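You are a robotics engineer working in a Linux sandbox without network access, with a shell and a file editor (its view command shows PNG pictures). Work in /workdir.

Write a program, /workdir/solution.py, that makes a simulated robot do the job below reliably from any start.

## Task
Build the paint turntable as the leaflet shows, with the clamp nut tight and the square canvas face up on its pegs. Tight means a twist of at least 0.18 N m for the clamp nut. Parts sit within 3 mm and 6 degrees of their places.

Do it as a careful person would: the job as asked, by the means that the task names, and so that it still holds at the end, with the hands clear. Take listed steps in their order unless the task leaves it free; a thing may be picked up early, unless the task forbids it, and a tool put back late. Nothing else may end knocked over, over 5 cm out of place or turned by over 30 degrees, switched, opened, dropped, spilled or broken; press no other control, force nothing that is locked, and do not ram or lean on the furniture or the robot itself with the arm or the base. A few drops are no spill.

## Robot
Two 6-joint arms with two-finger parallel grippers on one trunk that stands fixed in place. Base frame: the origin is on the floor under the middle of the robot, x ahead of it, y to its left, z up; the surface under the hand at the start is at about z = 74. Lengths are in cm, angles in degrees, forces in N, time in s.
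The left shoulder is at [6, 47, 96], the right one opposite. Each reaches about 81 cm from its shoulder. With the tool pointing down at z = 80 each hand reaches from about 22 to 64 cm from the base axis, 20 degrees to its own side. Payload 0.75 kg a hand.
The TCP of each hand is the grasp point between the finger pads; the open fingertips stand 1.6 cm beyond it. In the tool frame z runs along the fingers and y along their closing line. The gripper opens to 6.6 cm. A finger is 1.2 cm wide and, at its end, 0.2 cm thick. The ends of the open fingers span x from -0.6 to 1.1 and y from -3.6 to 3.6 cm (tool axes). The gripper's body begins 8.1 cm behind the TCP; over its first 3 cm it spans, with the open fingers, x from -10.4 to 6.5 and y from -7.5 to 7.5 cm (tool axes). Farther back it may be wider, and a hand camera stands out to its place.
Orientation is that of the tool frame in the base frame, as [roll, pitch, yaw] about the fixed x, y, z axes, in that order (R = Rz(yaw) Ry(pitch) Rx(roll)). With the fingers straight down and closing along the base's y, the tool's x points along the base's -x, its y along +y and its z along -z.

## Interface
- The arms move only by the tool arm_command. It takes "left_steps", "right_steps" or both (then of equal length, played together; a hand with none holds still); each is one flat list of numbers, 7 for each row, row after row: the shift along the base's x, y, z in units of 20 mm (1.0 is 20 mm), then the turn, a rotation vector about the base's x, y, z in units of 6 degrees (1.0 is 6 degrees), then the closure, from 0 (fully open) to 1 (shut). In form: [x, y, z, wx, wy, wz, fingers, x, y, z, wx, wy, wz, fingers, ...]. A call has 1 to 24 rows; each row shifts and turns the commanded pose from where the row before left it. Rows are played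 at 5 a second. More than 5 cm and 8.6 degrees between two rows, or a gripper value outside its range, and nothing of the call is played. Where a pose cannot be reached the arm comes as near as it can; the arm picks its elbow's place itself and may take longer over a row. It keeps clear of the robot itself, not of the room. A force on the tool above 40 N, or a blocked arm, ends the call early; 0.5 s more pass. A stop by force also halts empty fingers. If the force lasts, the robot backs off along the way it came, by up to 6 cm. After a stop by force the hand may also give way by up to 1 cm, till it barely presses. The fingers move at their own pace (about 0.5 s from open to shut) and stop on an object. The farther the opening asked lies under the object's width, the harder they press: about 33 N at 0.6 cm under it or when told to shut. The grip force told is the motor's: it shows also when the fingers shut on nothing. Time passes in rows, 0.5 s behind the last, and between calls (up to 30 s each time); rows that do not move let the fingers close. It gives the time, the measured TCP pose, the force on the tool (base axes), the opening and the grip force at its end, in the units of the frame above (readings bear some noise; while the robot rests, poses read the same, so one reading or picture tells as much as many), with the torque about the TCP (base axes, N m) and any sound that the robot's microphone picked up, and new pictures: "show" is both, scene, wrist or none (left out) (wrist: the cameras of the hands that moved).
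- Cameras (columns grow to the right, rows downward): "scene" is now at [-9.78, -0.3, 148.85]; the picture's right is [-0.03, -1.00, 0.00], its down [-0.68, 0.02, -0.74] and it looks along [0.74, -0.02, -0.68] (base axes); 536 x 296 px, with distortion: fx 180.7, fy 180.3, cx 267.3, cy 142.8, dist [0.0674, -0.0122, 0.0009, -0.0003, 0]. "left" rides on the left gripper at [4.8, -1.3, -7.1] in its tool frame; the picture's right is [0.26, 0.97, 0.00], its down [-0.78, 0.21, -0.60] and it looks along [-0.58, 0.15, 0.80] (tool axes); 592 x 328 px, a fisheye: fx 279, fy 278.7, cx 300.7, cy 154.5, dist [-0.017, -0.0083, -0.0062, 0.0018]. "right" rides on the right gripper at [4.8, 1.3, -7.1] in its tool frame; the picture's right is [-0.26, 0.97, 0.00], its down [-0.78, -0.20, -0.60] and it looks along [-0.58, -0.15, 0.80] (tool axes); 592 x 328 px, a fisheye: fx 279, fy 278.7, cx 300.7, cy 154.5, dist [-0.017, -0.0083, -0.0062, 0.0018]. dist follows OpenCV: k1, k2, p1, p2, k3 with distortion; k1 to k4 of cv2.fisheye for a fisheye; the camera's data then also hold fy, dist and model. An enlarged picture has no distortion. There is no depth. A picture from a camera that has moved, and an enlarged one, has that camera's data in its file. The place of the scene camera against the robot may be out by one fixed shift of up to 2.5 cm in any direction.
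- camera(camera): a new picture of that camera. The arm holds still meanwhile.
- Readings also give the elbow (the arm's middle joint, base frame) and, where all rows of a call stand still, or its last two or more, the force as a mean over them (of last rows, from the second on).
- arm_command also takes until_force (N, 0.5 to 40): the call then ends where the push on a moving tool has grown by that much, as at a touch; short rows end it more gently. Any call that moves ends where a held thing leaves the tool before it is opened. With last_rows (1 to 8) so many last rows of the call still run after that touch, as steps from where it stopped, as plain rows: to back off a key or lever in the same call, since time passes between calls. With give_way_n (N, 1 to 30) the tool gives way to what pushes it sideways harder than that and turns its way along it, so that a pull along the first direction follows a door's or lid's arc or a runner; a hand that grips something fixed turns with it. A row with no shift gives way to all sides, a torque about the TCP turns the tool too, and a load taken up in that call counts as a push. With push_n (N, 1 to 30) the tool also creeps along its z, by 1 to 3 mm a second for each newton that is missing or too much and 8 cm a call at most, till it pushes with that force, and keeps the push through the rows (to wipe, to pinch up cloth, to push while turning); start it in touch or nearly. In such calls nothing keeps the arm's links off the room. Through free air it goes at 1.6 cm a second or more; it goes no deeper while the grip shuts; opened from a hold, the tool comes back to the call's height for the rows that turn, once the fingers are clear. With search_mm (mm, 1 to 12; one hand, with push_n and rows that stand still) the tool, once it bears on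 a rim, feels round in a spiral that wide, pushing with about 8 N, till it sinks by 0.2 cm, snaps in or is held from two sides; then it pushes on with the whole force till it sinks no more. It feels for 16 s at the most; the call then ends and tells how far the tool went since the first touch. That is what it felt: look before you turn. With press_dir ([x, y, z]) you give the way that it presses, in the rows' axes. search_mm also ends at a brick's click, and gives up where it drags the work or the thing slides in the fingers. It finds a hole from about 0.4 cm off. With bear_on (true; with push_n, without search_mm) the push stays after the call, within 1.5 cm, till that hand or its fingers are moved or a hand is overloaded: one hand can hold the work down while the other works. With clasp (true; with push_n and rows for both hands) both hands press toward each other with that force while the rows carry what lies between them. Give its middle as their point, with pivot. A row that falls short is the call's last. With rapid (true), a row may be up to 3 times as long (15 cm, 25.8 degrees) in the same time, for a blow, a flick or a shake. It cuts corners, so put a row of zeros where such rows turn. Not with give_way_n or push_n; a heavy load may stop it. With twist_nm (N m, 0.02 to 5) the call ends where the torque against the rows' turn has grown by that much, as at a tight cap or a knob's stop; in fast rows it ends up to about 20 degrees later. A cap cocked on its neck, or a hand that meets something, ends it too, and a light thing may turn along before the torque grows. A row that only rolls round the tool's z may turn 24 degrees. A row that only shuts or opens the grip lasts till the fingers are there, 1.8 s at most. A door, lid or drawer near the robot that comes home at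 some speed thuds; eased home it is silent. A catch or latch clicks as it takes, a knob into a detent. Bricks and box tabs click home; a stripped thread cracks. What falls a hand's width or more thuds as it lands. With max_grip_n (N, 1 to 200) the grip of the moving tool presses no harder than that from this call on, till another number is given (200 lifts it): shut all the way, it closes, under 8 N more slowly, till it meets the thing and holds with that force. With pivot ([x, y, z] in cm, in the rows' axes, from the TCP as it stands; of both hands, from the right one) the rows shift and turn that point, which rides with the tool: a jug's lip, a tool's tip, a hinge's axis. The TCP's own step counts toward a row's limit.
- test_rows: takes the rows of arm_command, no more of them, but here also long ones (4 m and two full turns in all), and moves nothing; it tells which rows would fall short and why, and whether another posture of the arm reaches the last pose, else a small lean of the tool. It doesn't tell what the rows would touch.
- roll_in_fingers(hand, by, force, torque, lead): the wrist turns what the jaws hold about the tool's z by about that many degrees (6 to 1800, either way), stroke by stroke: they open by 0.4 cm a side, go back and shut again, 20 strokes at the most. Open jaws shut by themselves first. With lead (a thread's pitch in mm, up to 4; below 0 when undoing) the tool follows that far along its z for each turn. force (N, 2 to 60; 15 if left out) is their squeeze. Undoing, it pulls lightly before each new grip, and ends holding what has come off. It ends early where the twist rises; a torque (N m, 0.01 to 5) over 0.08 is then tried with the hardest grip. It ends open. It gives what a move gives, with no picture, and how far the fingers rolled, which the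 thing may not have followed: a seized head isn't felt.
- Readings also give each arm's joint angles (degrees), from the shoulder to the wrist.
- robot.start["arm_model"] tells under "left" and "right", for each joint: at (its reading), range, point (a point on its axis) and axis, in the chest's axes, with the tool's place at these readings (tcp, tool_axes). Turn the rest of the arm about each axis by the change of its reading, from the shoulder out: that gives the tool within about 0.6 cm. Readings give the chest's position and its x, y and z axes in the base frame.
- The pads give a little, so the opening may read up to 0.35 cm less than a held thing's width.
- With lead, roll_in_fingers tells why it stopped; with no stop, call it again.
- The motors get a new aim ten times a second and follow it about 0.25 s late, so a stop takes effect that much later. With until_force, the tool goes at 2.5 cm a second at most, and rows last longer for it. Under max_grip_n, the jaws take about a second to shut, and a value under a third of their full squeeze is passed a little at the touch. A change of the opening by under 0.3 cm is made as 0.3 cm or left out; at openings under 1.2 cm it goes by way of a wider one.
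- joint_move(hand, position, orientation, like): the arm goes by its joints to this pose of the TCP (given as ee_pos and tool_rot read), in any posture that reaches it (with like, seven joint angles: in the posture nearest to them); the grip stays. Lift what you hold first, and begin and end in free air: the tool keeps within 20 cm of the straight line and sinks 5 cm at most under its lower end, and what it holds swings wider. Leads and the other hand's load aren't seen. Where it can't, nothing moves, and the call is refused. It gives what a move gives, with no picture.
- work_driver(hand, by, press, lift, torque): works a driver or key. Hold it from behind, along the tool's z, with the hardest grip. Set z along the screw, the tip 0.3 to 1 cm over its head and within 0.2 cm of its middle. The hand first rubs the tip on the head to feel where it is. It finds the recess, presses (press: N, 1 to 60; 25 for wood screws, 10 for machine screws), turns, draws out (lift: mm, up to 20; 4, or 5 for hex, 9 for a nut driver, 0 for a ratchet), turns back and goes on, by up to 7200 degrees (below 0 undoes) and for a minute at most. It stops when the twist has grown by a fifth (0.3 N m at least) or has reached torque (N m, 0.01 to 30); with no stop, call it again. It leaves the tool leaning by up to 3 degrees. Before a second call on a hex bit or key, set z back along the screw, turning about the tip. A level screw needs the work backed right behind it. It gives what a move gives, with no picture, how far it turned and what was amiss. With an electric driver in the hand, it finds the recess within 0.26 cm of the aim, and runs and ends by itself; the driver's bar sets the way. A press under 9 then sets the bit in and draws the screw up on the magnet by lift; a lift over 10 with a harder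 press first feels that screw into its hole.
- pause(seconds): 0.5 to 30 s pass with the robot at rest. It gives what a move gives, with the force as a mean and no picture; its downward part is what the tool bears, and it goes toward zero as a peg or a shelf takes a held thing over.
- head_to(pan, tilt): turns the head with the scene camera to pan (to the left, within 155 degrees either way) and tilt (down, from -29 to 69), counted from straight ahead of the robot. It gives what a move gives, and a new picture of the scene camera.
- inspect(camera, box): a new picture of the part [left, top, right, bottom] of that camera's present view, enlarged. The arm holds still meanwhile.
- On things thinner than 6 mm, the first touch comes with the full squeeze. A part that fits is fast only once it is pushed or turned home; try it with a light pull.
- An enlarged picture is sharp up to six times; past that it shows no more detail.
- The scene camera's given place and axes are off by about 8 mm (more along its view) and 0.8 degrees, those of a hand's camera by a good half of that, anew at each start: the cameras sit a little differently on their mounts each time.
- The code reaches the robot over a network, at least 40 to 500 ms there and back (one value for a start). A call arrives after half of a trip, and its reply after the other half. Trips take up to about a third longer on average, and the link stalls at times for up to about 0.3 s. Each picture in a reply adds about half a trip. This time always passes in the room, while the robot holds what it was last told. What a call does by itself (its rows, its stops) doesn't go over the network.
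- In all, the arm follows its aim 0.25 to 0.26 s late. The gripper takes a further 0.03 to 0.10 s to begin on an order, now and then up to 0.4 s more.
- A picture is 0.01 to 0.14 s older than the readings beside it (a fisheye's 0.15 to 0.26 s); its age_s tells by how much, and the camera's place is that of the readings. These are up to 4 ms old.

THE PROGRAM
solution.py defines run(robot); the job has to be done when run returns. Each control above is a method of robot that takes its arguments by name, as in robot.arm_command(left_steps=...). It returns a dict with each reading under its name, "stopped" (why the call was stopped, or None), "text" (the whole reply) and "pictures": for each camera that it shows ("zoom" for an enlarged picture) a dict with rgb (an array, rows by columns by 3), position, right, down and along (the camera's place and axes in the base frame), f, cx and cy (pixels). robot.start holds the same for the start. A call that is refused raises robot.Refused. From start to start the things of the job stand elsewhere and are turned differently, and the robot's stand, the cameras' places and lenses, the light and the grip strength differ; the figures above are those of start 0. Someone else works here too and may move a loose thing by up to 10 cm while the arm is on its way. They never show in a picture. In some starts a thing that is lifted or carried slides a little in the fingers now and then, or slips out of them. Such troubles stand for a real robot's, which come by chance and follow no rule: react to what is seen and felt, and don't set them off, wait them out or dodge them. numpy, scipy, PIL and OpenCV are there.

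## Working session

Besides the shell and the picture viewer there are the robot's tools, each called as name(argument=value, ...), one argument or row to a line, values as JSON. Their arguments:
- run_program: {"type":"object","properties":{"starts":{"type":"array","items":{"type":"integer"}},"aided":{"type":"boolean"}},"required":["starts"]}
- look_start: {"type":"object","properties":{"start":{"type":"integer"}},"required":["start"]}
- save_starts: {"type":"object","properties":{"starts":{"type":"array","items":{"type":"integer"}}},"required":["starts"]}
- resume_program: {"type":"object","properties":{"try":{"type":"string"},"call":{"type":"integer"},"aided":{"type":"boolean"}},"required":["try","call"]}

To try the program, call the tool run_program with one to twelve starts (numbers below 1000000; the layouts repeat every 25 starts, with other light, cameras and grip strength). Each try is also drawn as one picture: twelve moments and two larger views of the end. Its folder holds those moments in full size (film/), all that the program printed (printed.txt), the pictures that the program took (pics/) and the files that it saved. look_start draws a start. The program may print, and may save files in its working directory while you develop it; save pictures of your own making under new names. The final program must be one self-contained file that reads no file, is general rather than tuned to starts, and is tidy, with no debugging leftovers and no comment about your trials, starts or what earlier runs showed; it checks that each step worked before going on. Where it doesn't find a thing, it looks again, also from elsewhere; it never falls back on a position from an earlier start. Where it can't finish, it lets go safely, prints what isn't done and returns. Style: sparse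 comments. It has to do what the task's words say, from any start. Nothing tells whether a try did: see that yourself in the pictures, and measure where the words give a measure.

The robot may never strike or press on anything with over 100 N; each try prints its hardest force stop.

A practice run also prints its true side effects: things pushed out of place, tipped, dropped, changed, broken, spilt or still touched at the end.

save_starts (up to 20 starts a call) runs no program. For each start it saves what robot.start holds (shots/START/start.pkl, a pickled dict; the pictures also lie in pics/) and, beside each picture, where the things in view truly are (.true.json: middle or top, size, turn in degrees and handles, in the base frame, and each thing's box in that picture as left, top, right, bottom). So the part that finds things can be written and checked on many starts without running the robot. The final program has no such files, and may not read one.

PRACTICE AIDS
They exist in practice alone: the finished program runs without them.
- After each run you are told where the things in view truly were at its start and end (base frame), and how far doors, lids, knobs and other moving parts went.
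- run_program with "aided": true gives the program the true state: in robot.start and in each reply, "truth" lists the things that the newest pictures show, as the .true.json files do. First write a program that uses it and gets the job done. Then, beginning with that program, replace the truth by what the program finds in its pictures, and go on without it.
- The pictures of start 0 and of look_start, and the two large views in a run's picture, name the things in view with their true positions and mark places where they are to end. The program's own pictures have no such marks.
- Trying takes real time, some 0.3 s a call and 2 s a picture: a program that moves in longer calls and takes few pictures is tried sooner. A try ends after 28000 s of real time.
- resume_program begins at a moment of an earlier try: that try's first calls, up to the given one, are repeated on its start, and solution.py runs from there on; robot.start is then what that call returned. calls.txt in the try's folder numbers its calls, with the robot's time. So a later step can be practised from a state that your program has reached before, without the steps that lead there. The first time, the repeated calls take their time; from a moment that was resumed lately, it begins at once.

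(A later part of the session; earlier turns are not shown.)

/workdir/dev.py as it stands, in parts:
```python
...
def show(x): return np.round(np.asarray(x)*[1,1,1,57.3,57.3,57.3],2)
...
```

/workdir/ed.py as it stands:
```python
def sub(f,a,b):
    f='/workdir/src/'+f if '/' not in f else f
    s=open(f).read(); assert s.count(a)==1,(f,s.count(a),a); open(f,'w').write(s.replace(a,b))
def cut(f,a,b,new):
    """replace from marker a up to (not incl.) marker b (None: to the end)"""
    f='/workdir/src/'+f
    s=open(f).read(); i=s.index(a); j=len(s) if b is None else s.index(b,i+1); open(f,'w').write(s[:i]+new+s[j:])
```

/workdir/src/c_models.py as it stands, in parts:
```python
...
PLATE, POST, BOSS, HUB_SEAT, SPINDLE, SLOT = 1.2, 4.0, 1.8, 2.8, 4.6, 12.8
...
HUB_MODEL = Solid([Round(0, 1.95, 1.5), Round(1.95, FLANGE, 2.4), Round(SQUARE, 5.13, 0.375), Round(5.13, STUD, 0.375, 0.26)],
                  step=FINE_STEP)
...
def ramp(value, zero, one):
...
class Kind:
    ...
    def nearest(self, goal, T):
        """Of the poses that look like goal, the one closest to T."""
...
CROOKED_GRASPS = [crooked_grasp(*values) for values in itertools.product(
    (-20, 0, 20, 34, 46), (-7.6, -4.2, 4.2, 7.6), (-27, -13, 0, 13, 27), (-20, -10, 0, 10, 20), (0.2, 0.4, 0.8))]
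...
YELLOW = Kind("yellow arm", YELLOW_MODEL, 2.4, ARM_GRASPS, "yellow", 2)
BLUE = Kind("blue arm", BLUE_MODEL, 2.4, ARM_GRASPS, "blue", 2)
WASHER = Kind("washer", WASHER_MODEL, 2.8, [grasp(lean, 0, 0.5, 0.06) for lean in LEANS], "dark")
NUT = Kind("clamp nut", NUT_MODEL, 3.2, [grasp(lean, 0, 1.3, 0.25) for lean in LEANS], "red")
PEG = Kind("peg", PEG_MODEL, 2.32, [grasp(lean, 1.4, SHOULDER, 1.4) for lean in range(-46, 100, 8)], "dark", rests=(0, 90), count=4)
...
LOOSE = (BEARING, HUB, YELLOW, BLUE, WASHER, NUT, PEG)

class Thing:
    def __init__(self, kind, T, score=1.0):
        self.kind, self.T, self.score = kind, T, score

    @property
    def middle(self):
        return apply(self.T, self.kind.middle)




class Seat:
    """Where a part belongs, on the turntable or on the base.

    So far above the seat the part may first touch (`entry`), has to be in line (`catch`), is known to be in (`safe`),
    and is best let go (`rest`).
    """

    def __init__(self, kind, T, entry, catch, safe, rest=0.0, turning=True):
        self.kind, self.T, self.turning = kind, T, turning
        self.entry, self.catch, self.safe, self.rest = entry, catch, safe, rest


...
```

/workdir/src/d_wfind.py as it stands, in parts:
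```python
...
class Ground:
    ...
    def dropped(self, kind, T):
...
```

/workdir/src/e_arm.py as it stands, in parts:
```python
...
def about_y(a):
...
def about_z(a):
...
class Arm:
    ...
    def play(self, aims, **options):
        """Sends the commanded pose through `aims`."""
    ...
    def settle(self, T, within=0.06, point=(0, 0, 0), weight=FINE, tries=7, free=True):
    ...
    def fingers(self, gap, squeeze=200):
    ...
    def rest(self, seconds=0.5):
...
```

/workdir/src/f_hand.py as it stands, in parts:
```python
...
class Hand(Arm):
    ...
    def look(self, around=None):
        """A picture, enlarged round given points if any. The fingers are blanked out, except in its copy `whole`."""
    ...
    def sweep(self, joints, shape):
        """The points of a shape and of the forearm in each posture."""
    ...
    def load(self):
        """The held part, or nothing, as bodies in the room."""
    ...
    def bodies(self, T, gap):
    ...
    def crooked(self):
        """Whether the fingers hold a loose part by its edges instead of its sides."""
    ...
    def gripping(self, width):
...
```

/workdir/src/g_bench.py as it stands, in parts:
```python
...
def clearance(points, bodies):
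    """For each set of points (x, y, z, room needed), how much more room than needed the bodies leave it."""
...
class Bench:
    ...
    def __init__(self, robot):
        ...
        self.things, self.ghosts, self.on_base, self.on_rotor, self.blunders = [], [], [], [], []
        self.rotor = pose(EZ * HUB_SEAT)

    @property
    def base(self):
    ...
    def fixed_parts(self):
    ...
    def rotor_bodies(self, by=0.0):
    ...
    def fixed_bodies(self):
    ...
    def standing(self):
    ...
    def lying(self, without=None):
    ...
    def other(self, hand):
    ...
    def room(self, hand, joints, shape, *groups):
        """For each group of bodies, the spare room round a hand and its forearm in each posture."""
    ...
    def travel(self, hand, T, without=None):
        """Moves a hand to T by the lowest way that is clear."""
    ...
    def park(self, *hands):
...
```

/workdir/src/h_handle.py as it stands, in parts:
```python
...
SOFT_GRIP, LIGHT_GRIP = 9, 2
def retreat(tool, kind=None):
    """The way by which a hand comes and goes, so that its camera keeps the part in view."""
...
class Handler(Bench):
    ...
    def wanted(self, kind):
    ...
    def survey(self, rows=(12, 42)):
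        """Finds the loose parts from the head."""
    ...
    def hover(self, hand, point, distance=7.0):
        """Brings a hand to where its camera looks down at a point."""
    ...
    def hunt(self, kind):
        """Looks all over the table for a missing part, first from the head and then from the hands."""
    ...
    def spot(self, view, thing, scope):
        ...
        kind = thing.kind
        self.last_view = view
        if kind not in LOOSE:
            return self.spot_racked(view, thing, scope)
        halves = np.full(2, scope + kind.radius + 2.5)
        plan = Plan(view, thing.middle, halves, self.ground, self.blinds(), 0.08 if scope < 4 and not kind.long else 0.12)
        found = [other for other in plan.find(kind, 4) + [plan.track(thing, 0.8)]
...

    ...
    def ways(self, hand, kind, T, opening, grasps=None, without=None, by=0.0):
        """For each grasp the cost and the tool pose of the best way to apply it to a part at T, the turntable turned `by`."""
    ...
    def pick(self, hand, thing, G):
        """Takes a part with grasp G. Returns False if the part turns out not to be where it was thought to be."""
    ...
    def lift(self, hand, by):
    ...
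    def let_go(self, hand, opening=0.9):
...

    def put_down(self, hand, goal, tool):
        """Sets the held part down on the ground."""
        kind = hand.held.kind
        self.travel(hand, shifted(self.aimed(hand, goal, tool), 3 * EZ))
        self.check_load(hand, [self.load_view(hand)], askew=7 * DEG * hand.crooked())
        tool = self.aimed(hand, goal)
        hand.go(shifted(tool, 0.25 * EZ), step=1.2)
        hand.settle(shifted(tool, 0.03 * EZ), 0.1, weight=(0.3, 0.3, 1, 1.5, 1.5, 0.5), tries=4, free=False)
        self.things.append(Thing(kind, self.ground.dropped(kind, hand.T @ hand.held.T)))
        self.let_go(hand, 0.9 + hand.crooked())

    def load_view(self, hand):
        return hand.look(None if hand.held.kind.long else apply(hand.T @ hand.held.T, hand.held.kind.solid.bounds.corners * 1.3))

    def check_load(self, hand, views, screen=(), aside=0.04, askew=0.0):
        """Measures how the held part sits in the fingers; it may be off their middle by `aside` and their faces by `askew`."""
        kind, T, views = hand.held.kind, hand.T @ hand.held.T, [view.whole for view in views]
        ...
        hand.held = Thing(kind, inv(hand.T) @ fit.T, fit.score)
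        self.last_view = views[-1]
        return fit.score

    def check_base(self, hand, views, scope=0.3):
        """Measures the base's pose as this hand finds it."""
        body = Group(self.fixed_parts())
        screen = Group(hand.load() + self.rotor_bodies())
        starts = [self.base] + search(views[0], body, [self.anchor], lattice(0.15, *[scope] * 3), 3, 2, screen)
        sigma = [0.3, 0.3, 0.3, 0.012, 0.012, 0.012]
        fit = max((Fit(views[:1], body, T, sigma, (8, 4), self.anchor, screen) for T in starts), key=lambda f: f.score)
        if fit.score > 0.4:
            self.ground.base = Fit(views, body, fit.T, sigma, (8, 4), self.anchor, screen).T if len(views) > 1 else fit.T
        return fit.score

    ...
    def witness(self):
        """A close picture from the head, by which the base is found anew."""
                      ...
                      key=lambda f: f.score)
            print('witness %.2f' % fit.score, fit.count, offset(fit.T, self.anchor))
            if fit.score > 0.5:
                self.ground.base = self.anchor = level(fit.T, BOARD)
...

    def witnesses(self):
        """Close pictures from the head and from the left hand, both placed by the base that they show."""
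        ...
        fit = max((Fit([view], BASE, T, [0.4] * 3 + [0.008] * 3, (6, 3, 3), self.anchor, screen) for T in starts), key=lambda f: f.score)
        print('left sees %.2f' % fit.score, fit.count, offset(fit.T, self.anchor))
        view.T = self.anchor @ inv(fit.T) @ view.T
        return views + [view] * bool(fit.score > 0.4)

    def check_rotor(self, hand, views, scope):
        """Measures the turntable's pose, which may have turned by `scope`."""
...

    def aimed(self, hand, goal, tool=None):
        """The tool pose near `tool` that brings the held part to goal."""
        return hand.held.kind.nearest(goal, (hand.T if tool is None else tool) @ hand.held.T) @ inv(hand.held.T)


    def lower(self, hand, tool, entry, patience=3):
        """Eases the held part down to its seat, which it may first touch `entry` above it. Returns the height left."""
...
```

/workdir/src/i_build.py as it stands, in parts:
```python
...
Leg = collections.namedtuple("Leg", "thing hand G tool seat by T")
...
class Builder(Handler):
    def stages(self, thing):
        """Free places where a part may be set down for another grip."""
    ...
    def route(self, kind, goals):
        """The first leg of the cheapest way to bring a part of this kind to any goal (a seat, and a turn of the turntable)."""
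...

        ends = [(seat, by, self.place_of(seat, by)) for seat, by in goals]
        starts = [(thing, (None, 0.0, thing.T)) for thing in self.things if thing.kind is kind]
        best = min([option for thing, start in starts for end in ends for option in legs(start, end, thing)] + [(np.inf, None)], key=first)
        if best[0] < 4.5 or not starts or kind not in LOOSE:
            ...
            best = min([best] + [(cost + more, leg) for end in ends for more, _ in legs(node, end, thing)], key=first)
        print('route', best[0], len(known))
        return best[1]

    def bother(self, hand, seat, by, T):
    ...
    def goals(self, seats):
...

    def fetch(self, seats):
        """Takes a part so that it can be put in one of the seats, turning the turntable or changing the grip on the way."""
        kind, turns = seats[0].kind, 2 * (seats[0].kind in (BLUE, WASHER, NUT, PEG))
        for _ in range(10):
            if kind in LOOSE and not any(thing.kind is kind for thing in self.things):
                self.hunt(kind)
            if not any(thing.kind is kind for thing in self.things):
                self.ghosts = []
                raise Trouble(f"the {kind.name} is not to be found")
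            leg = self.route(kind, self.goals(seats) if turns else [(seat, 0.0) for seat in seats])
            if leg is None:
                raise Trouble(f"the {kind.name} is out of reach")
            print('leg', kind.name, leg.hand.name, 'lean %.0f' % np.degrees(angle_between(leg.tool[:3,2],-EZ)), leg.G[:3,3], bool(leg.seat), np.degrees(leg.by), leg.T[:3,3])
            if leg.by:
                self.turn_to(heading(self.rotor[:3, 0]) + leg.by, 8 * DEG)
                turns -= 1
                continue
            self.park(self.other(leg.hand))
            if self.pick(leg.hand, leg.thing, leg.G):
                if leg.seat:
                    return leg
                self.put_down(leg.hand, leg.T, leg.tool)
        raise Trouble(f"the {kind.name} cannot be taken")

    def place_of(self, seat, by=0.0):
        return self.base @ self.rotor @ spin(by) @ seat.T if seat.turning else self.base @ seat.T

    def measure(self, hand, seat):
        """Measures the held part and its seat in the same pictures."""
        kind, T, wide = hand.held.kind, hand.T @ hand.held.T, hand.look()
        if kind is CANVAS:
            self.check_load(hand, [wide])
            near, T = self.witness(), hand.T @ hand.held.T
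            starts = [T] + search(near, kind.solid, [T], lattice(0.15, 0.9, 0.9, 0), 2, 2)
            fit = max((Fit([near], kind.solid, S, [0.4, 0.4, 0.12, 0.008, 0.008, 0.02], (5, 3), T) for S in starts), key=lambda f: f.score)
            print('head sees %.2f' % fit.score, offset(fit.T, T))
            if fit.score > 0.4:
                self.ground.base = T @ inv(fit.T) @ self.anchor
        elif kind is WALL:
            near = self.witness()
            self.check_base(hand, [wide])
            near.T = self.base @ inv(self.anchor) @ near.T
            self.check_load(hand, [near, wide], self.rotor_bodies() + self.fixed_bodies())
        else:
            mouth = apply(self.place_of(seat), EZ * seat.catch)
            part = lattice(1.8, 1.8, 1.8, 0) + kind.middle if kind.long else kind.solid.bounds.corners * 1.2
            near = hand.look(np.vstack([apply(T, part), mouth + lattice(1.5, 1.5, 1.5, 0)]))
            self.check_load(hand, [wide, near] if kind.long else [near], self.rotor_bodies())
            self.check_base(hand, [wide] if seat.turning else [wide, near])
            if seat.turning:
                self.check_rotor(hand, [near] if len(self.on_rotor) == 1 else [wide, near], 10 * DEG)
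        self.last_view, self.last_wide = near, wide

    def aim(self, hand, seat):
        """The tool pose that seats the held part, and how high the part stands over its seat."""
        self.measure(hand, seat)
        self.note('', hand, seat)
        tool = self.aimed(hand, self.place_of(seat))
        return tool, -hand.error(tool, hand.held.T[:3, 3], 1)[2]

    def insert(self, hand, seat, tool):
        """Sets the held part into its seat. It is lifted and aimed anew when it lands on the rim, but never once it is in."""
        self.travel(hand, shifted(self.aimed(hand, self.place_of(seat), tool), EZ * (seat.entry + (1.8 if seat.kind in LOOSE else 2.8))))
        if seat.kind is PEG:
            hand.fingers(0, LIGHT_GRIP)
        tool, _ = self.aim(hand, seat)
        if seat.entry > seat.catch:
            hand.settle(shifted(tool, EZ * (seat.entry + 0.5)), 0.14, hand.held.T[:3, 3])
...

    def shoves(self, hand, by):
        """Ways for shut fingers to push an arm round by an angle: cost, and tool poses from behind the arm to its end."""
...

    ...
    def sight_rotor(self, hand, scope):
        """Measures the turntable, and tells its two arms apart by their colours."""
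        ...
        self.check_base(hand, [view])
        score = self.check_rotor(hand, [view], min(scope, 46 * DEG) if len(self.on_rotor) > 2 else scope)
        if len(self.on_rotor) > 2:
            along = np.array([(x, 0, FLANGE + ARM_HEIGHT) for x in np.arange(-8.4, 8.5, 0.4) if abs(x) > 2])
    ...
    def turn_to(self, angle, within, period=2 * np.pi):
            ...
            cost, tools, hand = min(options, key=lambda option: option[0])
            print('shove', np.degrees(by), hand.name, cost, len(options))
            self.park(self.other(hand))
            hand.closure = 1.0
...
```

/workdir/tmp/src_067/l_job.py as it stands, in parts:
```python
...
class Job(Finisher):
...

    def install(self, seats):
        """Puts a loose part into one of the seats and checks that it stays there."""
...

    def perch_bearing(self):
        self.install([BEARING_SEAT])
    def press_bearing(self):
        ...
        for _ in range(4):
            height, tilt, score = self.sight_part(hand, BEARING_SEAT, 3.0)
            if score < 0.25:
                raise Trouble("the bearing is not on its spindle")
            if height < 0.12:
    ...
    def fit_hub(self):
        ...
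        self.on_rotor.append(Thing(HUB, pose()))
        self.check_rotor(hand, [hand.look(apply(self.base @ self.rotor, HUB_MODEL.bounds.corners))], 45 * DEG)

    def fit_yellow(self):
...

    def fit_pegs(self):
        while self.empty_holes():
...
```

```bash
cd /workdir && grep -h "sight_part" runs/067_start*/printed.txt | grep -v "nut" | awk '{$1="";$2="";print}' | cut -c1-110 | sort | head -90; grep -h "crank\|Setback" runs/067_start4/printed.txt | tail -30 | cut -c1-100
```

```text
  blue arm h -0.01 tilt 0.4 score 0.83[([45.8, -9.0, 80.8], 25.0, 0), ([45.8, -9.0, 80.8], -65.0, 0)] 2.3s
  blue arm h 0.01 tilt 0.3 score 0.84[([50.8, -4.0, 80.8], 37.0, 0), ([50.8, -4.0, 80.8], -53.0, 0)] 2.2s
  blue arm h 0.03 tilt 0.5 score 0.80[([45.8, -3.9, 80.8], -117.0, 0), ([45.8, -4.0, 80.8], -26.0, 0)] 2.1s
  blue arm h 0.03 tilt 0.5 score 0.86[([45.8, -4.0, 80.8], 27.0, 0), ([45.9, -4.0, 80.8], -64.0, 0)] 2.2s
  hub h 0.00 tilt 0.9 score 0.83[([50.8, -4.0, 80.3], -141.0, 0)] 1.9s
  hub h 0.03 tilt 0.5 score 0.77[([55.8, -4.0, 80.3], -90.0, 0)] 1.7s
  hub h 0.03 tilt 0.6 score 0.71[([45.8, -9.0, 80.3], -68.0, 0)] 1.8s
  hub h 0.04 tilt 0.3 score 0.70[([45.8, -4.0, 80.3], 18.0, 0)] 1.7s
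  hub h 0.07 tilt 0.1 score 0.65[([45.8, -4.0, 80.3], -154.0, 0)] 1.8s
  peg h -0.04 tilt 0.6 score 0.78[([51.3, -12.3, 82.4], 160.0, 0)] 2.1s
  peg h -0.05 tilt 1.2 score 0.77[([46.0, 2.4, 82.4], 74.0, 0)] 3.0s
  peg h -0.07 tilt 0.2 score 0.70[([49.1, -3.5, 82.4], -57.0, 0)] 1.9s
  peg h -0.07 tilt 0.4 score 0.68[([46.6, 2.3, 82.4], 89.0, 0)] 2.4s
  peg h -0.07 tilt 0.4 score 0.71[([44.9, 2.3, 82.4], 156.0, 0)] 2.2s
  peg h -0.07 tilt 0.4 score 0.72[([40.7, -0.1, 82.4], -65.0, 0)] 3.3s
  peg h -0.07 tilt 0.6 score 0.64[([49.5, 1.2, 82.4], -176.0, 0)] 2.8s
  peg h -0.07 tilt 0.6 score 0.68[([40.5, -5.4, 82.4], 129.0, 0)] 2.5s
  peg h -0.09 tilt 0.2 score 0.64[([39.3, -4.7, 82.4], 138.0, 0)] 2.4s
  peg h -0.09 tilt 1.2 score 0.67[([40.3, -5.6, 82.4], -157.0, 0)] 2.3s
  peg h -0.12 tilt 0.6 score 0.64[([42.1, 1.2, 82.4], -134.0, 0)] 2.3s
  peg h -0.12 tilt 0.6 score 0.66[([42.0, 1.2, 82.4], 45.0, 0)] 2.3s
  thrust bearing h -0.05 tilt 1.7 score 0.52[([45.8, -9.0, 77.2], 15.0, 0)] 1.9s
  thrust bearing h -0.05 tilt 1.9 score 0.51[([45.8, -4.0, 77.2], -61.0, 0)] 1.8s
  thrust bearing h -0.06 tilt 0.7 score 0.52[([45.8, -4.0, 77.2], -108.0, 0)] 1.8s
  thrust bearing h -0.07 tilt 0.7 score 0.43[([55.8, -4.0, 77.2], -77.0, 0)] 1.9s
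  thrust bearing h -0.10 tilt 0.7 score 0.51[([50.8, -4.0, 77.2], 59.0, 0)] 2.0s
  thrust bearing h 2.34 tilt 4.4 score 0.63[([50.8, -4.0, 79.6], 59.0, 5)] 2.2s
  thrust bearing h 2.37 tilt 1.1 score 0.63[([45.8, -9.0, 79.6], 15.0, 1)] 1.9s
  thrust bearing h 2.40 tilt 5.0 score 0.64[([55.8, -4.0, 79.6], -91.0, 5)] 1.7s
  thrust bearing h 2.41 tilt 1.4 score 0.67[([45.8, -9.0, 79.6], 15.0, 1)] 1.9s
  thrust bearing h 2.42 tilt 5.1 score 0.68[([55.8, -4.0, 79.6], -91.0, 5)] 1.8s
  thrust bearing h 2.44 tilt 5.1 score 0.71[([50.8, -4.0, 79.6], 59.0, 5)] 2.1s
  thrust bearing h 2.49 tilt 2.4 score 0.66[([45.8, -4.1, 79.7], -61.0, 2)] 1.9s
  thrust bearing h 2.55 tilt 1.7 score 0.72[([45.8, -4.1, 79.7], -61.0, 2)] 1.8s
  thrust bearing h 2.57 tilt 1.3 score 0.66[([45.8, -4.0, 79.8], -109.0, 2)] 2.2s
  thrust bearing h 2.62 tilt 1.7 score 0.66[([45.8, -4.0, 79.8], -109.0, 2)] 1.7s
  washer h -0.00 tilt 0.9 score 0.75[([45.8, -4.0, 81.6], 57.0, 0)] 2.3s
  washer h 0.03 tilt 0.7 score 0.69[([45.8, -3.9, 81.6], -170.0, 0)] 2.2s
  washer h 0.04 tilt 0.3 score 0.61[([45.9, -9.0, 81.6], 114.0, 0)] 2.2s
  washer h 0.05 tilt 0.1 score 0.74[([50.7, -3.9, 81.6], -134.0, 0)] 2.7s
  yellow arm h -0.00 tilt 0.6 score 0.90[([45.8, -4.0, 80.8], -64.0, 0)] 2.2s
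  yellow arm h -0.01 tilt 0.1 score 0.93[([55.8, -4.0, 80.8], -178.0, 0)] 2.0s
  yellow arm h -0.01 tilt 0.4 score 0.96[([45.8, -8.9, 80.8], -68.0, 0)] 2.3s
  yellow arm h -0.04 tilt 0.3 score 0.86[([45.8, -4.0, 80.8], -71.0, 0)] 2.1s
  yellow arm h 0.00 tilt 0.5 score 0.94[([50.8, -3.9, 80.8], -52.0, 0)] 2.5s
Setback: the thrust bearing is not where it was
Setback: the fingers missed the clamp nut
Setback: the left arm was stopped: stopped in row 1 (left hand): the force on the tool passed its li
Setback: the fingers missed the clamp nut
Setback: the fingers missed the clamp nut
Setback: the left arm was stopped: stopped in row 1 (left hand): the force on the tool passed its li
Setback: the fingers missed the clamp nut
```

```bash
cd /workdir && cp -r src tmp/src_069 && cat > tmp/e1.py <<'EOF'
import sys; sys.path.insert(0,'/workdir')
from ed import *
# ---- models
sub('c_models.py','''class Thing:
    def __init__(self, kind, T, score=1.0):
        self.kind, self.T, self.score = kind, T, score
''','''class Thing:
    """A part at a pose. A `stray` one hangs at its seat without being home."""

    def __init__(self, kind, T, score=1.0, stray=False):
        self.kind, self.T, self.score, self.stray = kind, T, score, stray
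''')
sub('c_models.py','''        return apply(self.T, self.kind.middle)




class Seat:''','''        return apply(self.T, self.kind.middle)


class Seat:''')
sub('c_models.py','''    and is best let go (`rest`).
    """

    def __init__(self, kind, T, entry, catch, safe, rest=0.0, turning=True):
        self.kind, self.T, self.turning = kind, T, turning
        self.entry, self.catch, self.safe, self.rest = entry, catch, safe, rest
''','''    and is best let go (`rest`). Where the height alone does not tell that it is in, its feet have to be `within` so much.
    """

    def __init__(self, kind, T, entry, catch, safe, rest=0.0, turning=True, within=(1.0, 1.0)):
        self.kind, self.T, self.turning, self.within = kind, T, turning, within
        self.entry, self.catch, self.safe, self.rest = entry, catch, safe, rest
''')
# ---- handling
sub('h_handle.py','''        self.last_view = view
        if kind not in LOOSE:
''','''        self.last_view = view
        if thing.stray:
            return True
        if kind not in LOOSE:
''')
cut('h_handle.py','    def put_down(','    def load_view(','''    def put_down(self, hand, goal, tool):
        """Sets the held part down on the ground."""
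        kind = hand.held.kind
        self.travel(hand, shifted(self.aimed(hand, goal, tool), (3 if kind in LOOSE else 4.5) * EZ))
        self.check_load(hand, [self.load_view(hand)], askew=7 * DEG * hand.crooked())
        tool = self.aimed(hand, goal)
        hand.go(shifted(tool, 0.25 * EZ), step=1.2)
        hand.settle(shifted(tool, 0.03 * EZ), 0.1, weight=(0.3, 0.3, 1, 1.5, 1.5, 0.5), tries=4, free=False)
        T = hand.T @ hand.held.T
        if kind in LOOSE:
            R = swing(T[:3, 2], max((R[:, 2] for R in kind.rests), key=lambda axis: axis @ T[:3, 2])) @ T[:3, :3]
            T = self.ground.dropped(kind, pose(apply(T, kind.middle) - R @ kind.middle, R))
        self.things.append(Thing(kind, T))
        self.let_go(hand, 0.9 + hand.crooked())

''')
sub('h_handle.py','''        return hand.held.kind.nearest(goal, (hand.T if tool is None else tool) @ hand.held.T) @ inv(hand.held.T)


''','''        return hand.held.kind.nearest(goal, (hand.T if tool is None else tool) @ hand.held.T) @ inv(hand.held.T)

''')
sub('h_handle.py','''    def check_base(self, hand, views, scope=0.3):
        """Measures the base's pose as this hand finds it."""
        body = Group(self.fixed_parts())
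        screen = Group(hand.load() + self.rotor_bodies())
        starts = [self.base] + search(views[0], body, [self.anchor], lattice(0.15, *[scope] * 3), 3, 2, screen)
        sigma = [0.3, 0.3, 0.3, 0.012, 0.012, 0.012]
        fit = max((Fit(views[:1], body, T, sigma, (8, 4), self.anchor, screen) for T in starts), key=lambda f: f.score)
        if fit.score > 0.4:
''','''    def check_base(self, hand, views):
        """Measures the base's pose as this hand finds it."""
        body = Group(self.fixed_parts())
        screen = Group(hand.load() + self.rotor_bodies())
        starts = [self.base] + search(views[0], body, [self.anchor], lattice(0.15, 0.3, 0.3, 0.3), 3, 2, screen)
        sigma = [0.3, 0.3, 0.3, 0.012, 0.012, 0.012]
        fit = max((Fit(views[:1], body, T, sigma, (8, 4), self.anchor, screen) for T in starts), key=lambda f: f.score)
        if fit.score < 0.25:
            raise Trouble("the base is not where it was")
        if fit.score > 0.4:
''')
sub('h_handle.py',"            print('witness %.2f' % fit.score, fit.count, offset(fit.T, self.anchor))\n","            print('witness %.2f' % fit.score, fit.count, show(offset(fit.T, self.anchor)))  #dev\n")
sub('h_handle.py',"        print('left sees %.2f' % fit.score, fit.count, offset(fit.T, self.anchor))\n","        print('left sees %.2f' % fit.score, fit.count, show(offset(fit.T, self.anchor)))  #dev\n")
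s=open('src/h_handle.py').read()
s=s.replace("self.last_view = view\n","self.last_view = view  #dev\n").replace("self.last_view = views[-1]\n","self.last_view = views[-1]  #dev\n")
s=s.replace("def check_rotor(self, hand, views, scope):","def check_rotor(self, hand, views, scope):")
open('src/h_handle.py','w').write(s+'\n\n')
sub('g_bench.py','''        self.rotor = pose(EZ * HUB_SEAT)

''','''        self.rotor, self.leg = pose(EZ * HUB_SEAT), None

''')
# ---- building
sub('i_build.py','''        starts = [(thing, (None, 0.0, thing.T)) for thing in self.things if thing.kind is kind]
''','''        things = [thing for thing in self.things if thing.kind is kind]
        starts = [(thing, (None, 0.0, thing.T)) for thing in [thing for thing in things if thing.stray] or things]
''')
sub('i_build.py',"        print('route', best[0], len(known))\n        return best[1]\n",'''        print('route', best[0], len(known))  #dev
        return best[1]

    def snatch(self, kind):
        """A leg that takes an awkwardly lying arm by its edges, only to set it down elsewhere."""
        thing = next(thing for thing in self.things if thing.kind is kind)
        costs, grasps = zip(*CROOKED_GRASPS)
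        totals = [(self.ways(hand, kind, thing.T, 2.0, grasps, thing)[0] + costs, hand) for hand in self.hands]
        total, hand = min(totals, key=lambda item: item[0].min())
        print('snatch', total.min(), np.isfinite(total).sum(), total.argmin())  #dev
        return Leg(thing, hand, grasps[total.argmin()], None, None, 0.0, None) if np.isfinite(total.min()) else None

    def set_aside(self, hand):
        """Sets the held part down on any free place, as level as the grip allows."""
        kind, options = hand.held.kind, [(np.inf, None, None)]
        for T, roll in itertools.product(self.stages(Thing(kind, hand.T @ hand.held.T)), (0, -14, 14, -28, 28)):
            T = self.ground.dropped(kind, T @ pose(R=turn(EX * roll * DEG)))
            (cost,), (tool,) = self.ways(hand, kind, T, 0.9 + hand.crooked(), [inv(hand.held.T)])
            options.append((cost + abs(roll) / 10, T, tool))
        cost, T, tool = min(options, key=first)
        print('set aside', cost, T)  #dev
        if np.isinf(cost):
            raise Trouble(f"there is no place to set the {kind.name} down")
        self.put_down(hand, T, tool)
''')
cut('i_build.py','    def fetch(','    def place_of(','''    def fetch(self, seats):
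        """Takes a part so that it can be put in one of the seats, turning the turntable or changing the grip on the way."""
        kind, turns = seats[0].kind, 2 * (seats[0].kind in (BLUE, WASHER, NUT, PEG))
        if self.leg and self.leg.hand.held:
            return self.leg
        for _ in range(10):
            if kind in LOOSE and not any(thing.kind is kind for thing in self.things):
                self.hunt(kind)
            if not any(thing.kind is kind for thing in self.things):
                self.ghosts = []
                raise Trouble(f"the {kind.name} is not to be found")
            leg = self.route(kind, self.goals(seats) if turns else [(seat, 0.0) for seat in seats])
            if leg is None and kind in (YELLOW, BLUE):
                leg = self.snatch(kind)
            if leg is None:
                raise Trouble(f"the {kind.name} is out of reach")
            print('leg', kind.name, leg.hand.name, leg.G[:3,3], *(() if leg.T is None else ('lean %.0f' % np.degrees(angle_between(leg.tool[:3,2],-EZ)), bool(leg.seat), np.degrees(leg.by), leg.T[:3,3])))  #dev
            if leg.by:
                self.turn_to(heading(self.rotor[:3, 0]) + leg.by, 8 * DEG)
                turns -= 1
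                continue
            if kind in LOOSE:
                self.park(self.other(leg.hand))
            if not self.pick(leg.hand, leg.thing, leg.G):
                continue
            if leg.T is None or leg.hand.crooked():
                self.set_aside(leg.hand)
            elif leg.seat is None:
                self.put_down(leg.hand, leg.T, leg.tool)
            else:
                self.leg = leg
                return leg
        raise Trouble(f"the {kind.name} cannot be taken")

''')
cut('i_build.py','    def measure(','    def shoves(','''    def measure(self, hand, seat):
        """Measures the held part and its seat in the same pictures."""
        kind, T = hand.held.kind, hand.T @ hand.held.T
        if kind not in LOOSE:
            views = self.witnesses()
            self.last_view, self.last_wide = views[0], views[-1]  #dev
            if self.check_load(hand, views, self.rotor_bodies() + self.fixed_bodies() + self.lying(), 0.3, 2 * DEG) < 0.3:
                raise Trouble(f"the {kind.name} is not to be seen in the fingers")
            self.last_view, self.last_wide = views[0], views[-1]  #dev
            return
        mouth = apply(self.place_of(seat), EZ * seat.catch)
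        part = lattice(1.8, 1.8, 1.8, 0) + kind.middle if kind.long else kind.solid.bounds.corners * 1.2
        wide, near = hand.look(), hand.look(np.vstack([apply(T, part), mouth + lattice(1.5, 1.5, 1.5, 0)]))
        self.check_load(hand, [wide, near] if kind.long else [near], self.rotor_bodies())
        self.check_base(hand, [wide] if seat.turning else [wide, near])
        if seat.turning:
            self.check_rotor(hand, [near] if len(self.on_rotor) == 1 else [wide, near], 10 * DEG)
        self.last_view, self.last_wide = near, wide  #dev

    def aim(self, hand, seat):
        """The tool pose that seats the held part, how high the part stands over its seat, and whether it is in."""
        self.measure(hand, seat)
        self.note('', hand, seat)  #dev
        tool = self.aimed(hand, self.place_of(seat))
        feet = apply(hand.held.T, seat.kind.feet)
        misses = (apply(hand.T, feet) - apply(tool, feet)) @ level(self.place_of(seat), 0)[:3, :3]
        height = misses[:, 2].max()
        return tool, height, height < seat.safe and (np.abs(misses[:, :2]) < seat.within).all()

    def insert(self, hand, seat, tool):
        """Sets the held part into its seat. It is lifted and aimed anew when it lands on the rim, but never once it is in."""
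        self.travel(hand, shifted(self.aimed(hand, self.place_of(seat), tool), EZ * (seat.entry + (1.8 if seat.kind in LOOSE else 2.8))))
        if seat.kind in (PEG, WASHER):
            hand.fingers(0, LIGHT_GRIP)
        tool, probe = self.aim(hand, seat)[0], max(seat.rest, seat.safe - 0.5)
        if seat.entry > seat.catch:
            hand.settle(shifted(tool, EZ * (seat.entry + 0.5)), 0.14, hand.held.T[:3, 3])
            self.lower(hand, shifted(tool, EZ * (seat.catch + 0.45)), seat.entry - seat.catch - 0.45)
        for attempt in range(12):
            if attempt or seat.entry == seat.catch:
                hand.settle(shifted(tool, EZ * (seat.catch + 0.45)), 0.12, hand.held.T[:3, 3], (1, 1, 0.3) + seat.kind.lever)
            tool = self.aim(hand, seat)[0]
            aside = flat(2.4 * attempt) * 0.035 * np.sqrt(attempt) * (attempt > 1)
            self.lower(hand, shifted(tool, aside + probe * EZ), seat.catch - probe)
            tool, height, entered = self.aim(hand, seat)
            if entered:
                if height > seat.rest + 0.2:
                    self.lower(hand, shifted(tool, seat.rest * EZ), height)
                return
        raise Trouble(f"the {seat.kind.name} does not go in")

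    def note(self, *what):  #dev
        pass  #dev
  #dev
''')
sub('i_build.py','''        score = self.check_rotor(hand, [view], min(scope, 46 * DEG) if len(self.on_rotor) > 2 else scope)
''','''        if len(self.on_rotor) == 1:
            view = hand.look(apply(self.base @ self.rotor, HUB_MODEL.bounds.corners))
        score = self.check_rotor(hand, [view], scope if len(self.on_rotor) == 2 else min(scope, 46 * DEG))
''')
sub('i_build.py',"            print('shove', np.degrees(by), hand.name, cost, len(options))\n","            print('shove', np.degrees(by), hand.name, cost, len(options))  #dev\n")
open('src/i_build.py','a').write('\n\n')
EOF
python tmp/e1.py && python -c "import dev; print('ok')"
```

```text
ok
```

```bash
cd /workdir && cat > src/j_nut.py <<'EOF'
# ---------------------------------------------------------------- the clamp nut

QUARTER = np.pi / 2
PITCH, TIGHT = 0.125, 0.29
PUSHER, CRANK_LEVEL, CRANK_RADIUS, CRANK_RISE = np.array([0.2, 0, 0.3]), 5.9, 7.2, 3.3
SWEPT_MODEL = Solid([Round(HUB_SEAT + FLANGE, HUB_SEAT + FLANGE + ARM_HEIGHT, ARM_HALF + 0.2)])


class Fitter(Builder):

    def sight_part(self, hand, seat, highest):
        """A part as it hangs at its seat, and how high."""
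        kind, place = seat.kind, self.place_of(seat)
        part = lattice(2.5, 2.5, 2.5, 0) + kind.middle if kind.long else kind.solid.bounds.corners * 1.2
        wide, near = hand.look(), hand.look(np.vstack([apply(shifted(place, EZ * z), part) for z in (-0.5, highest)]))
        self.check_base(hand, [wide])
        if self.on_rotor:
            self.check_rotor(hand, [wide, near], 20 * DEG)
        place, views = self.place_of(seat), [wide, near] if kind.long else [near]
        screen = Group(self.rotor_bodies() + [(HAND_MODEL, self.other(hand).T)])
        shifts = np.array([EZ * z for z in np.arange(-0.1, highest, 0.05)])
        starts = [place] + search(near, kind.solid, [place], shifts, int(near.f[0] / 150) + 1, 3, screen)
        sigma = play(place, place, [0.03, 0.03, 1.0, 0.05, 0.05, 0.03])
        fit = max((Fit(views, kind.solid, T, sigma, (int(near.f[0] / 100) + 4, 4), place, screen) for T in starts), key=lambda f: f.score)
        self.last_view = near  #dev
        return Thing(kind, fit.T, fit.score, True), fit.T[2, 3] - place[2, 3]

    def crank_pose(self, R, angle, rise=0.0, out=0.0):
        return pose(apply(self.anchor, (CRANK_LEVEL + rise) * EZ) + (CRANK_RADIUS + out) * flat(angle) - R @ PUSHER, R)

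    def crankings(self, holder, hand, nut):
        """Ways for one hand to hold the nut while the other pushes the arms round: cost, grip, pusher's axes, end of its arc."""
        still, grips, pushes = self.standing() + self.lying(), [], []
        for G, S in itertools.product(NUT.grasps[-4:], NUT.turns):
            joints = [holder.joints(shifted(nut @ S @ G, way)) for way in (0 * EZ, 4 * EZ)]
            strain = max(holder.strain(q) for q in joints)
            if strain < 1 and self.room(holder, joints, holder.shape(4.4), still + [(SWEPT_MODEL, self.base)])[0].min() > 0.05:
                grips.append((2 * strain, nut @ S @ G))
        home, shape = heading(hand.shoulder - self.base[:3, 3]), hand.shape(0.0)
        for lean, swivel, roll, end in itertools.product((20, 30, 40, 48, 55, 62, 68), (-25, -10, 0, 10, 25), (0, -90, 90, -130, 130),
                                                         (0, 25, 45, 60, 75, 100)):
            R = tool_axes(home + np.pi + swivel * DEG, lean * DEG) @ about_z(roll * DEG)
            joints = [hand.joints(self.crank_pose(R, home + (end - a) * DEG, rise)) for a in range(0, 121, 30) for rise in (0, CRANK_RISE)]
            strain = max(hand.strain(q) for q in joints)
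            if strain < 1:
                pushes.append((2 * strain + max(70 + swivel - end, 0) / 50, R, home + end * DEG, joints))
        for cost, R, end, joints in sorted(pushes, key=first)[:150]:
            points = hand.sweep(joints, shape)
            if clearance(points, still).min() > 0.5:
                for more, grip in sorted(grips, key=first)[:24]:
                    spare = clearance(points, holder.bodies(grip, 4.4)).min()
                    if spare > 0.5:
                        yield cost + more + 3 * ramp(spare, 3.5, 0.5), grip, R, end

    def start_stroke(self, hand, R, end):
        """The angle at which the pusher comes down behind the next arm, and by how much the stroke turns that arm."""
        bare, arm, q = hand.shape(0.0) * [1, 1, 1, 0], heading((self.base @ self.rotor)[:3, 0]), hand.joints(self.crank_pose(R, end))
        lag = next((a for a in np.arange(40, 4, -2) * DEG if self.room(hand, [q], bare, self.rotor_bodies(end + a - arm))[0][0] < 0), 0.2)
        by = (end + lag - arm - 20 * DEG) % QUARTER + 20 * DEG
        angle = end + lag - by - 38 * DEG
        if np.linalg.norm(apply(hand.T, PUSHER) - self.base[:3, 3]) > 16:
            self.travel(hand, self.crank_pose(R, angle, CRANK_RISE))
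        return angle, by

    def way_down(self, R, angle):
        return [self.crank_pose(R, angle, rise) for rise in (CRANK_RISE, CRANK_RISE, 0)]

    def way_back(self, R, angle):
        return [self.crank_pose(R, angle - a * DEG, rise) for a, rise in ((0, 0), (8, 0), (12, CRANK_RISE), (50, CRANK_RISE))]

    def quick_stroke(self, hand, R, end):
        angle, by = self.start_stroke(hand, R, end)
        arc = [self.crank_pose(R, a) for a in np.linspace(angle, end, int((end - angle) / (16 * DEG)) + 2)[1:]]
        hand.go(*self.way_down(R, angle), *arc, *self.way_back(R, end), step=2.6)
        self.rotor = self.rotor @ spin(by)

    def gentle_stroke(self, hand, R, end):
        """A stroke that ends when the nut is tight. Returns the greatest twist that the holding hand felt."""
        holder, (angle, by) = self.other(hand), self.start_stroke(hand, R, end)
        way, trim, twist, most = self.way_down(R, angle), np.zeros(2), 0.0, 0.0
        while angle < end and most < TIGHT:
            angle = min(angle + (9 if twist > 0.1 else 22) * DEG, end)
            hand.go(*way, self.crank_pose(R, angle, *trim), step=2.0, free=False)
            way, at = [], apply(hand.T, PUSHER) - self.anchor[:3, 3]
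            trim = np.clip(trim + 0.7 * np.array([CRANK_LEVEL - at[2], CRANK_RADIUS - np.hypot(*at[:2])]), -0.8, 0.8)
            twist = hand.reply[holder.name + "_wrist_torque"][2]
            if twist > 0.2:
                twist = np.mean([self.robot.pause(seconds=0.5)[holder.name + "_wrist_torque"][2] for _ in range(3)])
            most = max(most, twist)
            print('   push %.0f lag %.0f z %.2f r %.2f twist %.2f' % ((end - angle) / DEG, wrap(angle - heading(at)) / DEG, at[2], np.hypot(*at[:2]), twist))  #dev
        short = wrap(end - heading(at))
        hand.go(*self.way_back(R, end - short - 6 * DEG), step=2.6)
        self.rotor = self.rotor @ spin(by - short)
        self.check_rotor(holder, [holder.look()], 45 * DEG)
        return most

    def tighten(self):
        """Holds the nut still and cranks the arms round under it."""
        for holder in self.right, self.left:
            hand = self.other(holder)
            options = list(self.crankings(holder, hand, self.place_of(NUT_SEAT)))
            if options:
                break
        else:
            raise Trouble("the hands cannot share the room at the nut")
        _, grip, R, end = min(options, key=first)
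        reach = pose(grip[:3, 3] - self.place_of(NUT_SEAT)[:3, 3], grip[:3, :3])
        self.park(hand)
        holder.closure, hand.closure = 1 - 4.5 / OPENING, 1.0
        self.travel(holder, shifted(grip, EZ + 5 * retreat(grip)))
        self.sight_rotor(holder, QUARTER)
        heights, twist = [], 0.0
        while twist < TIGHT:
            nut, height = self.sight_part(holder, NUT_SEAT, 1.2)
            heights.append(height)
            if nut.score < 0.2 or len(heights) > 4 and heights[-5] - height < 0.1:
                break
            grip = shifted(reach, self.place_of(NUT_SEAT)[:3, 3] + EZ * (height - 0.08))
            holder.settle(grip, 0.1, free=False)
            holder.fingers(0)
            quick = int(np.clip((height - 0.17) / (PITCH / 4), 0, 7))
            for _ in range(quick):
                self.quick_stroke(hand, R, end)
            for _ in range(3 * (not quick)):
                if twist < TIGHT:
                    twist = max(twist, self.gentle_stroke(hand, R, end))
            print('crank', heights[-1], quick, twist, self.robot.n)  #dev
            holder.fingers(4.5)
        holder.go(shifted(holder.T, 4.5 * retreat(grip)), step=1.5)
        self.park(hand)
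        self.sight_rotor(holder, QUARTER)
        if twist < TIGHT - 0.04 or self.sight_part(holder, NUT_SEAT, 1.2)[1] > 0.2:
            raise Trouble("the clamp nut does not get tight")


EOF
cat > src/k_panels.py <<'EOF'
# ---------------------------------------------------------------- canvas and walls

CANVAS_LEVEL = FLANGE + ARM_HEIGHT - PIN + SHOULDER


def canvas_seat(side, tilt):
    """The canvas on its pegs, hinged up about the two that lie across from the given side."""
    hinge = spin((side + 0.5) * QUARTER) @ pose([-5.65, 0, CANVAS_LEVEL])
    return Seat(CANVAS, hinge @ pose(R=about_y(-tilt)) @ pose([5.65, 0, 0]), 1.1, 1.1, 0.5, 0.2)


def wall_seat(side, tilt=0.0):
    """A wall in its slots, or standing in their mouths with its top leaning inward."""
    if not tilt:
        return Seat(WALL, spin(side * QUARTER) @ pose([0, SLOT, PLATE]), 2.8, 2.8, 2.2, 0.2, False)
    return Seat(WALL, spin(side * QUARTER) @ pose([0, SLOT, POST - 0.22], turn(EX * tilt)), 0.3, 0.3, 0.45, -0.05, False, (0.22, 0.3))


CANVAS_SEAT = canvas_seat(0, 0.0)


class Finisher(Fitter):

    def sight_built(self, views, seat, highest):
        """A part as it lies at its seat in pictures from afar."""
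        kind, place = seat.kind, self.place_of(seat)
        screen = Group([body for body in self.fixed_bodies() + self.rotor_bodies() + self.lying()
                        if body[0] is not kind.solid or np.linalg.norm(body[1][:3, 3] - place[:3, 3]) > 1])
        pitched = [place @ pose(R=about_y(a * DEG)) for a in ((0, -3, 3, -6, 6) if kind is WALL else (0,))]
        starts = [place] + search(views[0], kind.solid, pitched, lattice(0.15, 0, 0, highest / 2) + EZ * highest / 2, 2, 3, screen)
        sigma = play(place, place, [0.3 if kind is CANVAS else 0.15] * 2 + [0.6, 0.04, 0.05, 0.05])
        fit = max((Fit(views, kind.solid, T, sigma, (5, 3), place, screen) for T in starts), key=lambda f: f.score)
        self.last_view, self.last_wide = views[0], views[-1]  #dev
        return Thing(kind, fit.T, fit.score, True)

    def canvas_miss(self):
        """The canvas as it lies, and its shift and turn from its place."""
        canvas = self.sight_built(self.witnesses(), CANVAS_SEAT, 1.2)
        if canvas.score < 0.4:
            raise Trouble("the canvas is not on its pegs")
        return canvas, offset(canvas.T, self.place_of(CANVAS_SEAT))

    def lay_canvas(self):
        """Lays the canvas on its pegs. It shifts as the fingers open, so they take it again till it lies in the middle."""
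        self.rotor = pose(EZ * HUB_SEAT) @ spin(heading(self.rotor[:3, 0]))
        leg = self.fetch([canvas_seat(side, 9 * DEG) for side in range(4)])
        hand, seat, bias = leg.hand, leg.seat, np.zeros(3)
        self.insert(hand, seat, leg.tool)
        for tries_left in range(5, -1, -1):
            held, goal = hand.held, shifted(self.place_of(seat), bias + seat.rest * EZ)
            hand.settle(self.aimed(hand, goal), 0.07, held.T[:3, 3], (1, 1, 0.7) + CANVAS.lever, 4, False)
            hand.held = None
            for gap in (2.4, 3.2, 4.0):
                hand.fingers(gap)
            miss = self.canvas_miss()[1]
            if np.hypot(*miss[:2]) < 0.17 and np.hypot(*miss[3:5]) < 2 * DEG or not tries_left:
                break
            bias = np.clip(bias - 0.8 * miss[:3] * [1, 1, 0], -0.3, 0.3)
            hand.fingers(0, SOFT_GRIP)
            hand.fingers(0)
            hand.held = held
            self.aim(hand, seat)
        hand.held = held
        self.let_go(hand, 4.4)
        self.park(hand)
        canvas, miss = self.canvas_miss()
        if np.hypot(*miss[:2]) > 0.27 or np.hypot(*miss[3:5]) > 2.5 * DEG:
            self.things.append(Thing(CANVAS, shifted(self.place_of(seat), miss[:3]), stray=True))
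            raise Trouble("the canvas does not lie right")
        self.on_rotor.append(Thing(CANVAS, CANVAS_SEAT.T))

    def right_wall(self, hand, side):
        """Opens the fingers to a fork and pushes a leaning wall upright, so that it slides down its slots."""
        foot, gap = self.base @ wall_seat(side, 1e-6).T, 1.8
        wall = hand.T @ hand.held.T
        tilt, inward = angle_between(wall[:3, 2], foot[:3, 2]), -np.sign(hand.T[:3, 1] @ foot[:3, 1])
        tip = FINGERTIP + EY * inward * gap / 2
        axis, start = foot[:3, 0], apply(hand.T, FINGERTIP + EY * inward * 0.15)
        for extra in (0, 0.25, 0.5, 0.75, 1.0):
            way = []
            for angle in np.linspace(0, tilt, 9):
                R = turn(axis * angle * extra) @ hand.T[:3, :3]
                way.append(pose(foot[:3, 3] + turn(-axis * angle) @ (start - foot[:3, 3]) - R @ tip, R))
            if hand.strain(hand.joints(way[-1])) < 0.8:
                break
        print('righting', np.degrees(tilt), extra, hand.strain(hand.joints(way[-1])))  #dev
        hand.held = None
        hand.fingers(gap)
        hand.go(*way, step=1.0, free=False)
        hand.go(shifted(hand.T, retreat(hand.T) * 4.5), step=1.5, free=False)

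    def wall_stands(self, side):
        """Whether a wall is down in its slots. One that hangs in them is noted, to be taken again."""
        seat = wall_seat(side)
        wall = self.sight_built(self.witnesses(), seat, 3.0)
        if wall.score < 0.5:
            return False
        if (apply(inv(self.place_of(seat)) @ wall.T, WALL.feet)[:, 2] < 0.35).all():
            self.on_base.append(Thing(WALL, seat.T))
            return True
        self.things = [thing for thing in self.things if not thing.stray] + [wall]
        return False

    def stand_wall(self, side):
        if self.leg and not self.leg.hand.held and self.wall_stands(side):
            return
        leg = self.fetch([wall_seat(side, tilt * DEG) for tilt in (0, 10, 15, 20, 25, 30)])
        self.insert(leg.hand, leg.seat, leg.tool)
        self.right_wall(leg.hand, side) if leg.seat.T[2, 2] < 0.999 else self.let_go(leg.hand)
        if not self.wall_stands(side):
            raise Trouble("the wall does not stand in its slots")


EOF
cat > tmp/e2.py <<'EOF'
import sys; sys.path.insert(0,'/workdir')
from ed import *
cut('l_job.py','    def install(','    def perch_bearing(','''    def is_home(self, hand, seat, sure):
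        """Whether a loose part is seen in its seat. One that hangs above it is noted, to be taken again."""
        part, height = self.sight_part(hand, seat, seat.entry + 0.3)
        home = height < (seat.safe + 0.1 if seat.rest > 0.5 else 0.3)
        if part.score > 0.42 and not home:
            self.things.append(part)
        return part.score > sure and home

    def install(self, seats):
        """Puts a loose part into one of the seats and checks that it stays there. Returns that seat."""
        leg, self.leg = self.leg, None
        if leg:
            self.hover(leg.hand, apply(self.place_of(leg.seat), EZ * (leg.seat.entry + 2)))
        if not (leg and self.is_home(leg.hand, leg.seat, 0.42)):
            leg = self.fetch(seats)
            self.insert(leg.hand, leg.seat, leg.tool)
            self.let_go(leg.hand)
            if not self.is_home(leg.hand, leg.seat, 0.25):
                raise Trouble(f"the {leg.seat.kind.name} did not stay in its place")
        self.leg = None
        return leg.hand, leg.seat

''')
sub('l_job.py','''            height, tilt, score = self.sight_part(hand, BEARING_SEAT, 3.0)
            if score < 0.25:
''','''            bearing, height = self.sight_part(hand, BEARING_SEAT, 3.0)
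            if bearing.score < 0.25:
''')
sub('l_job.py','''        self.check_rotor(hand, [hand.look(apply(self.base @ self.rotor, HUB_MODEL.bounds.corners))], 45 * DEG)
''','''        self.sight_rotor(hand, QUARTER)
''')
cut('l_job.py','    def fit_pegs(',None,'''    def count_pegs(self):
        self.park()
        views = [self.witness()]
        seen = [seat for seat in PEG_SEATS for peg in [self.sight_built(views, seat, 0.9)]
                if peg.score > 0.5 and peg.T[2, 3] < self.place_of(seat)[2, 3] + 0.6]
        self.on_rotor = [thing for thing in self.on_rotor if thing.kind is not PEG] + [Thing(PEG, seat.T) for seat in seen]

    def fit_pegs(self):
        while self.empty_holes():
            _, seat = self.install(self.empty_holes())
            self.on_rotor.append(Thing(PEG, seat.T))
        self.turn_to(45 * DEG, 4 * DEG, np.pi)
        self.count_pegs()
        if self.empty_holes():
            raise Trouble("a peg has left its hole")

    def free_hands(self):
        """Draws the hands back. They set down a loose part, but keep hold of a wall or the canvas."""
        for hand in self.hands:
            hand.rest()
            if hand.held and not hand.gripping(hand.held.kind.width):
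                hand.held = None
            if hand.held:
                self.lift(hand, 4.5)
                if hand.held.kind in LOOSE:
                    self.leg = None
                    self.set_aside(hand)
            elif hand.T[2, 3] < BOARD + 18:
                hand.fingers(min(hand.gap + 1, OPENING))
                hand.go(shifted(hand.T, retreat(hand.T) * 4.5), step=1.5, free=False)

    def recover(self):
        """Frees the hands and looks anew at all that may have changed."""
        self.free_hands()
        if self.right.held or any(thing.kind is CANVAS for thing in self.on_rotor):
            return
        self.park()
        self.witness()
        if self.on_rotor:
            hand = min(self.hands, key=lambda hand: np.linalg.norm(hand.shoulder - self.base[:3, 3]))
            self.hover(hand, apply(self.base, 8 * EZ), 9)
            self.sight_rotor(hand, QUARTER)
        if not self.wanted(NUT):
            self.count_pegs()
            self.leg = None
        self.survey()

    def persist(self, step, recover):
        """Does a step, and after a setback tries it again."""
        for attempt in range(7):
            try:
                if attempt:
                    recover()
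                step()
                self.leg = None
                return True
            except Exception as trouble:
                print("Setback:", trouble)
                if not isinstance(trouble, Trouble): import traceback; traceback.print_exc(file=sys.stdout)  #dev
        return False

    def steps(self):
        return [("the bearing is not on the spindle", self.perch_bearing),
                ("the bearing is not pressed home", self.press_bearing),
                ("the hub is not fitted", self.fit_hub),
                ("the yellow arm is not fitted", self.fit_yellow),
                ("the blue arm is not fitted", lambda: self.fit(BLUE_SEAT)),
                ("the washer is not fitted", lambda: self.fit(WASHER_SEAT)),
                ("the clamp nut is not on the stud", lambda: self.install([NUT_SEAT])),
                ("the clamp nut is not tight", self.tighten_nut),
                ("the pegs are not all in", self.fit_pegs),
                ("the canvas is not on its pegs", self.lay_canvas),
                ("the far wall is not in", lambda: self.stand_wall(3)),
                ("the right wall is not in", lambda: self.stand_wall(2)),
                ("the left wall is not in", lambda: self.stand_wall(0)),
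                ("the near wall is not in", lambda: self.stand_wall(1))]

    def review(self):
        """What of the finished work is no longer in its place."""
        views = self.witnesses()
        seats = [("the canvas", CANVAS_SEAT)] + [("a wall", wall_seat(side)) for side in range(4)]
        return [f"{name} has left its place" for name, seat in seats for part in [self.sight_built(views, seat, 1.5)]
                if part.score < 0.4 or np.linalg.norm(offset(part.T, self.place_of(seat))[:3]) > 0.5]

    def withdraw(self):
        """Puts back what is still held and parks the hands."""
        self.free_hands()
        if self.right.held:
            self.put_down(self.right, self.leg.thing.T, self.leg.thing.T @ self.leg.G)
        self.park()


def run(robot):
    job = Job(robot)
    steps = job.steps()
    if job.persist(job.set_up, job.free_hands):
        while steps and job.persist(steps[0][1], job.recover):
            steps.pop(0)
    undone = [name for name, _ in steps]
    if not undone:
        job.persist(lambda: undone.extend(job.review()), job.free_hands)
    if not job.persist(job.withdraw, job.free_hands):
        undone.append("the hands are not clear")
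    print("Not done: " + "; ".join(undone) + "." if undone else "The turntable is built.")
''')
EOF
python tmp/e2.py && python -c "import dev; print('ok')"
```

```text
ok
```

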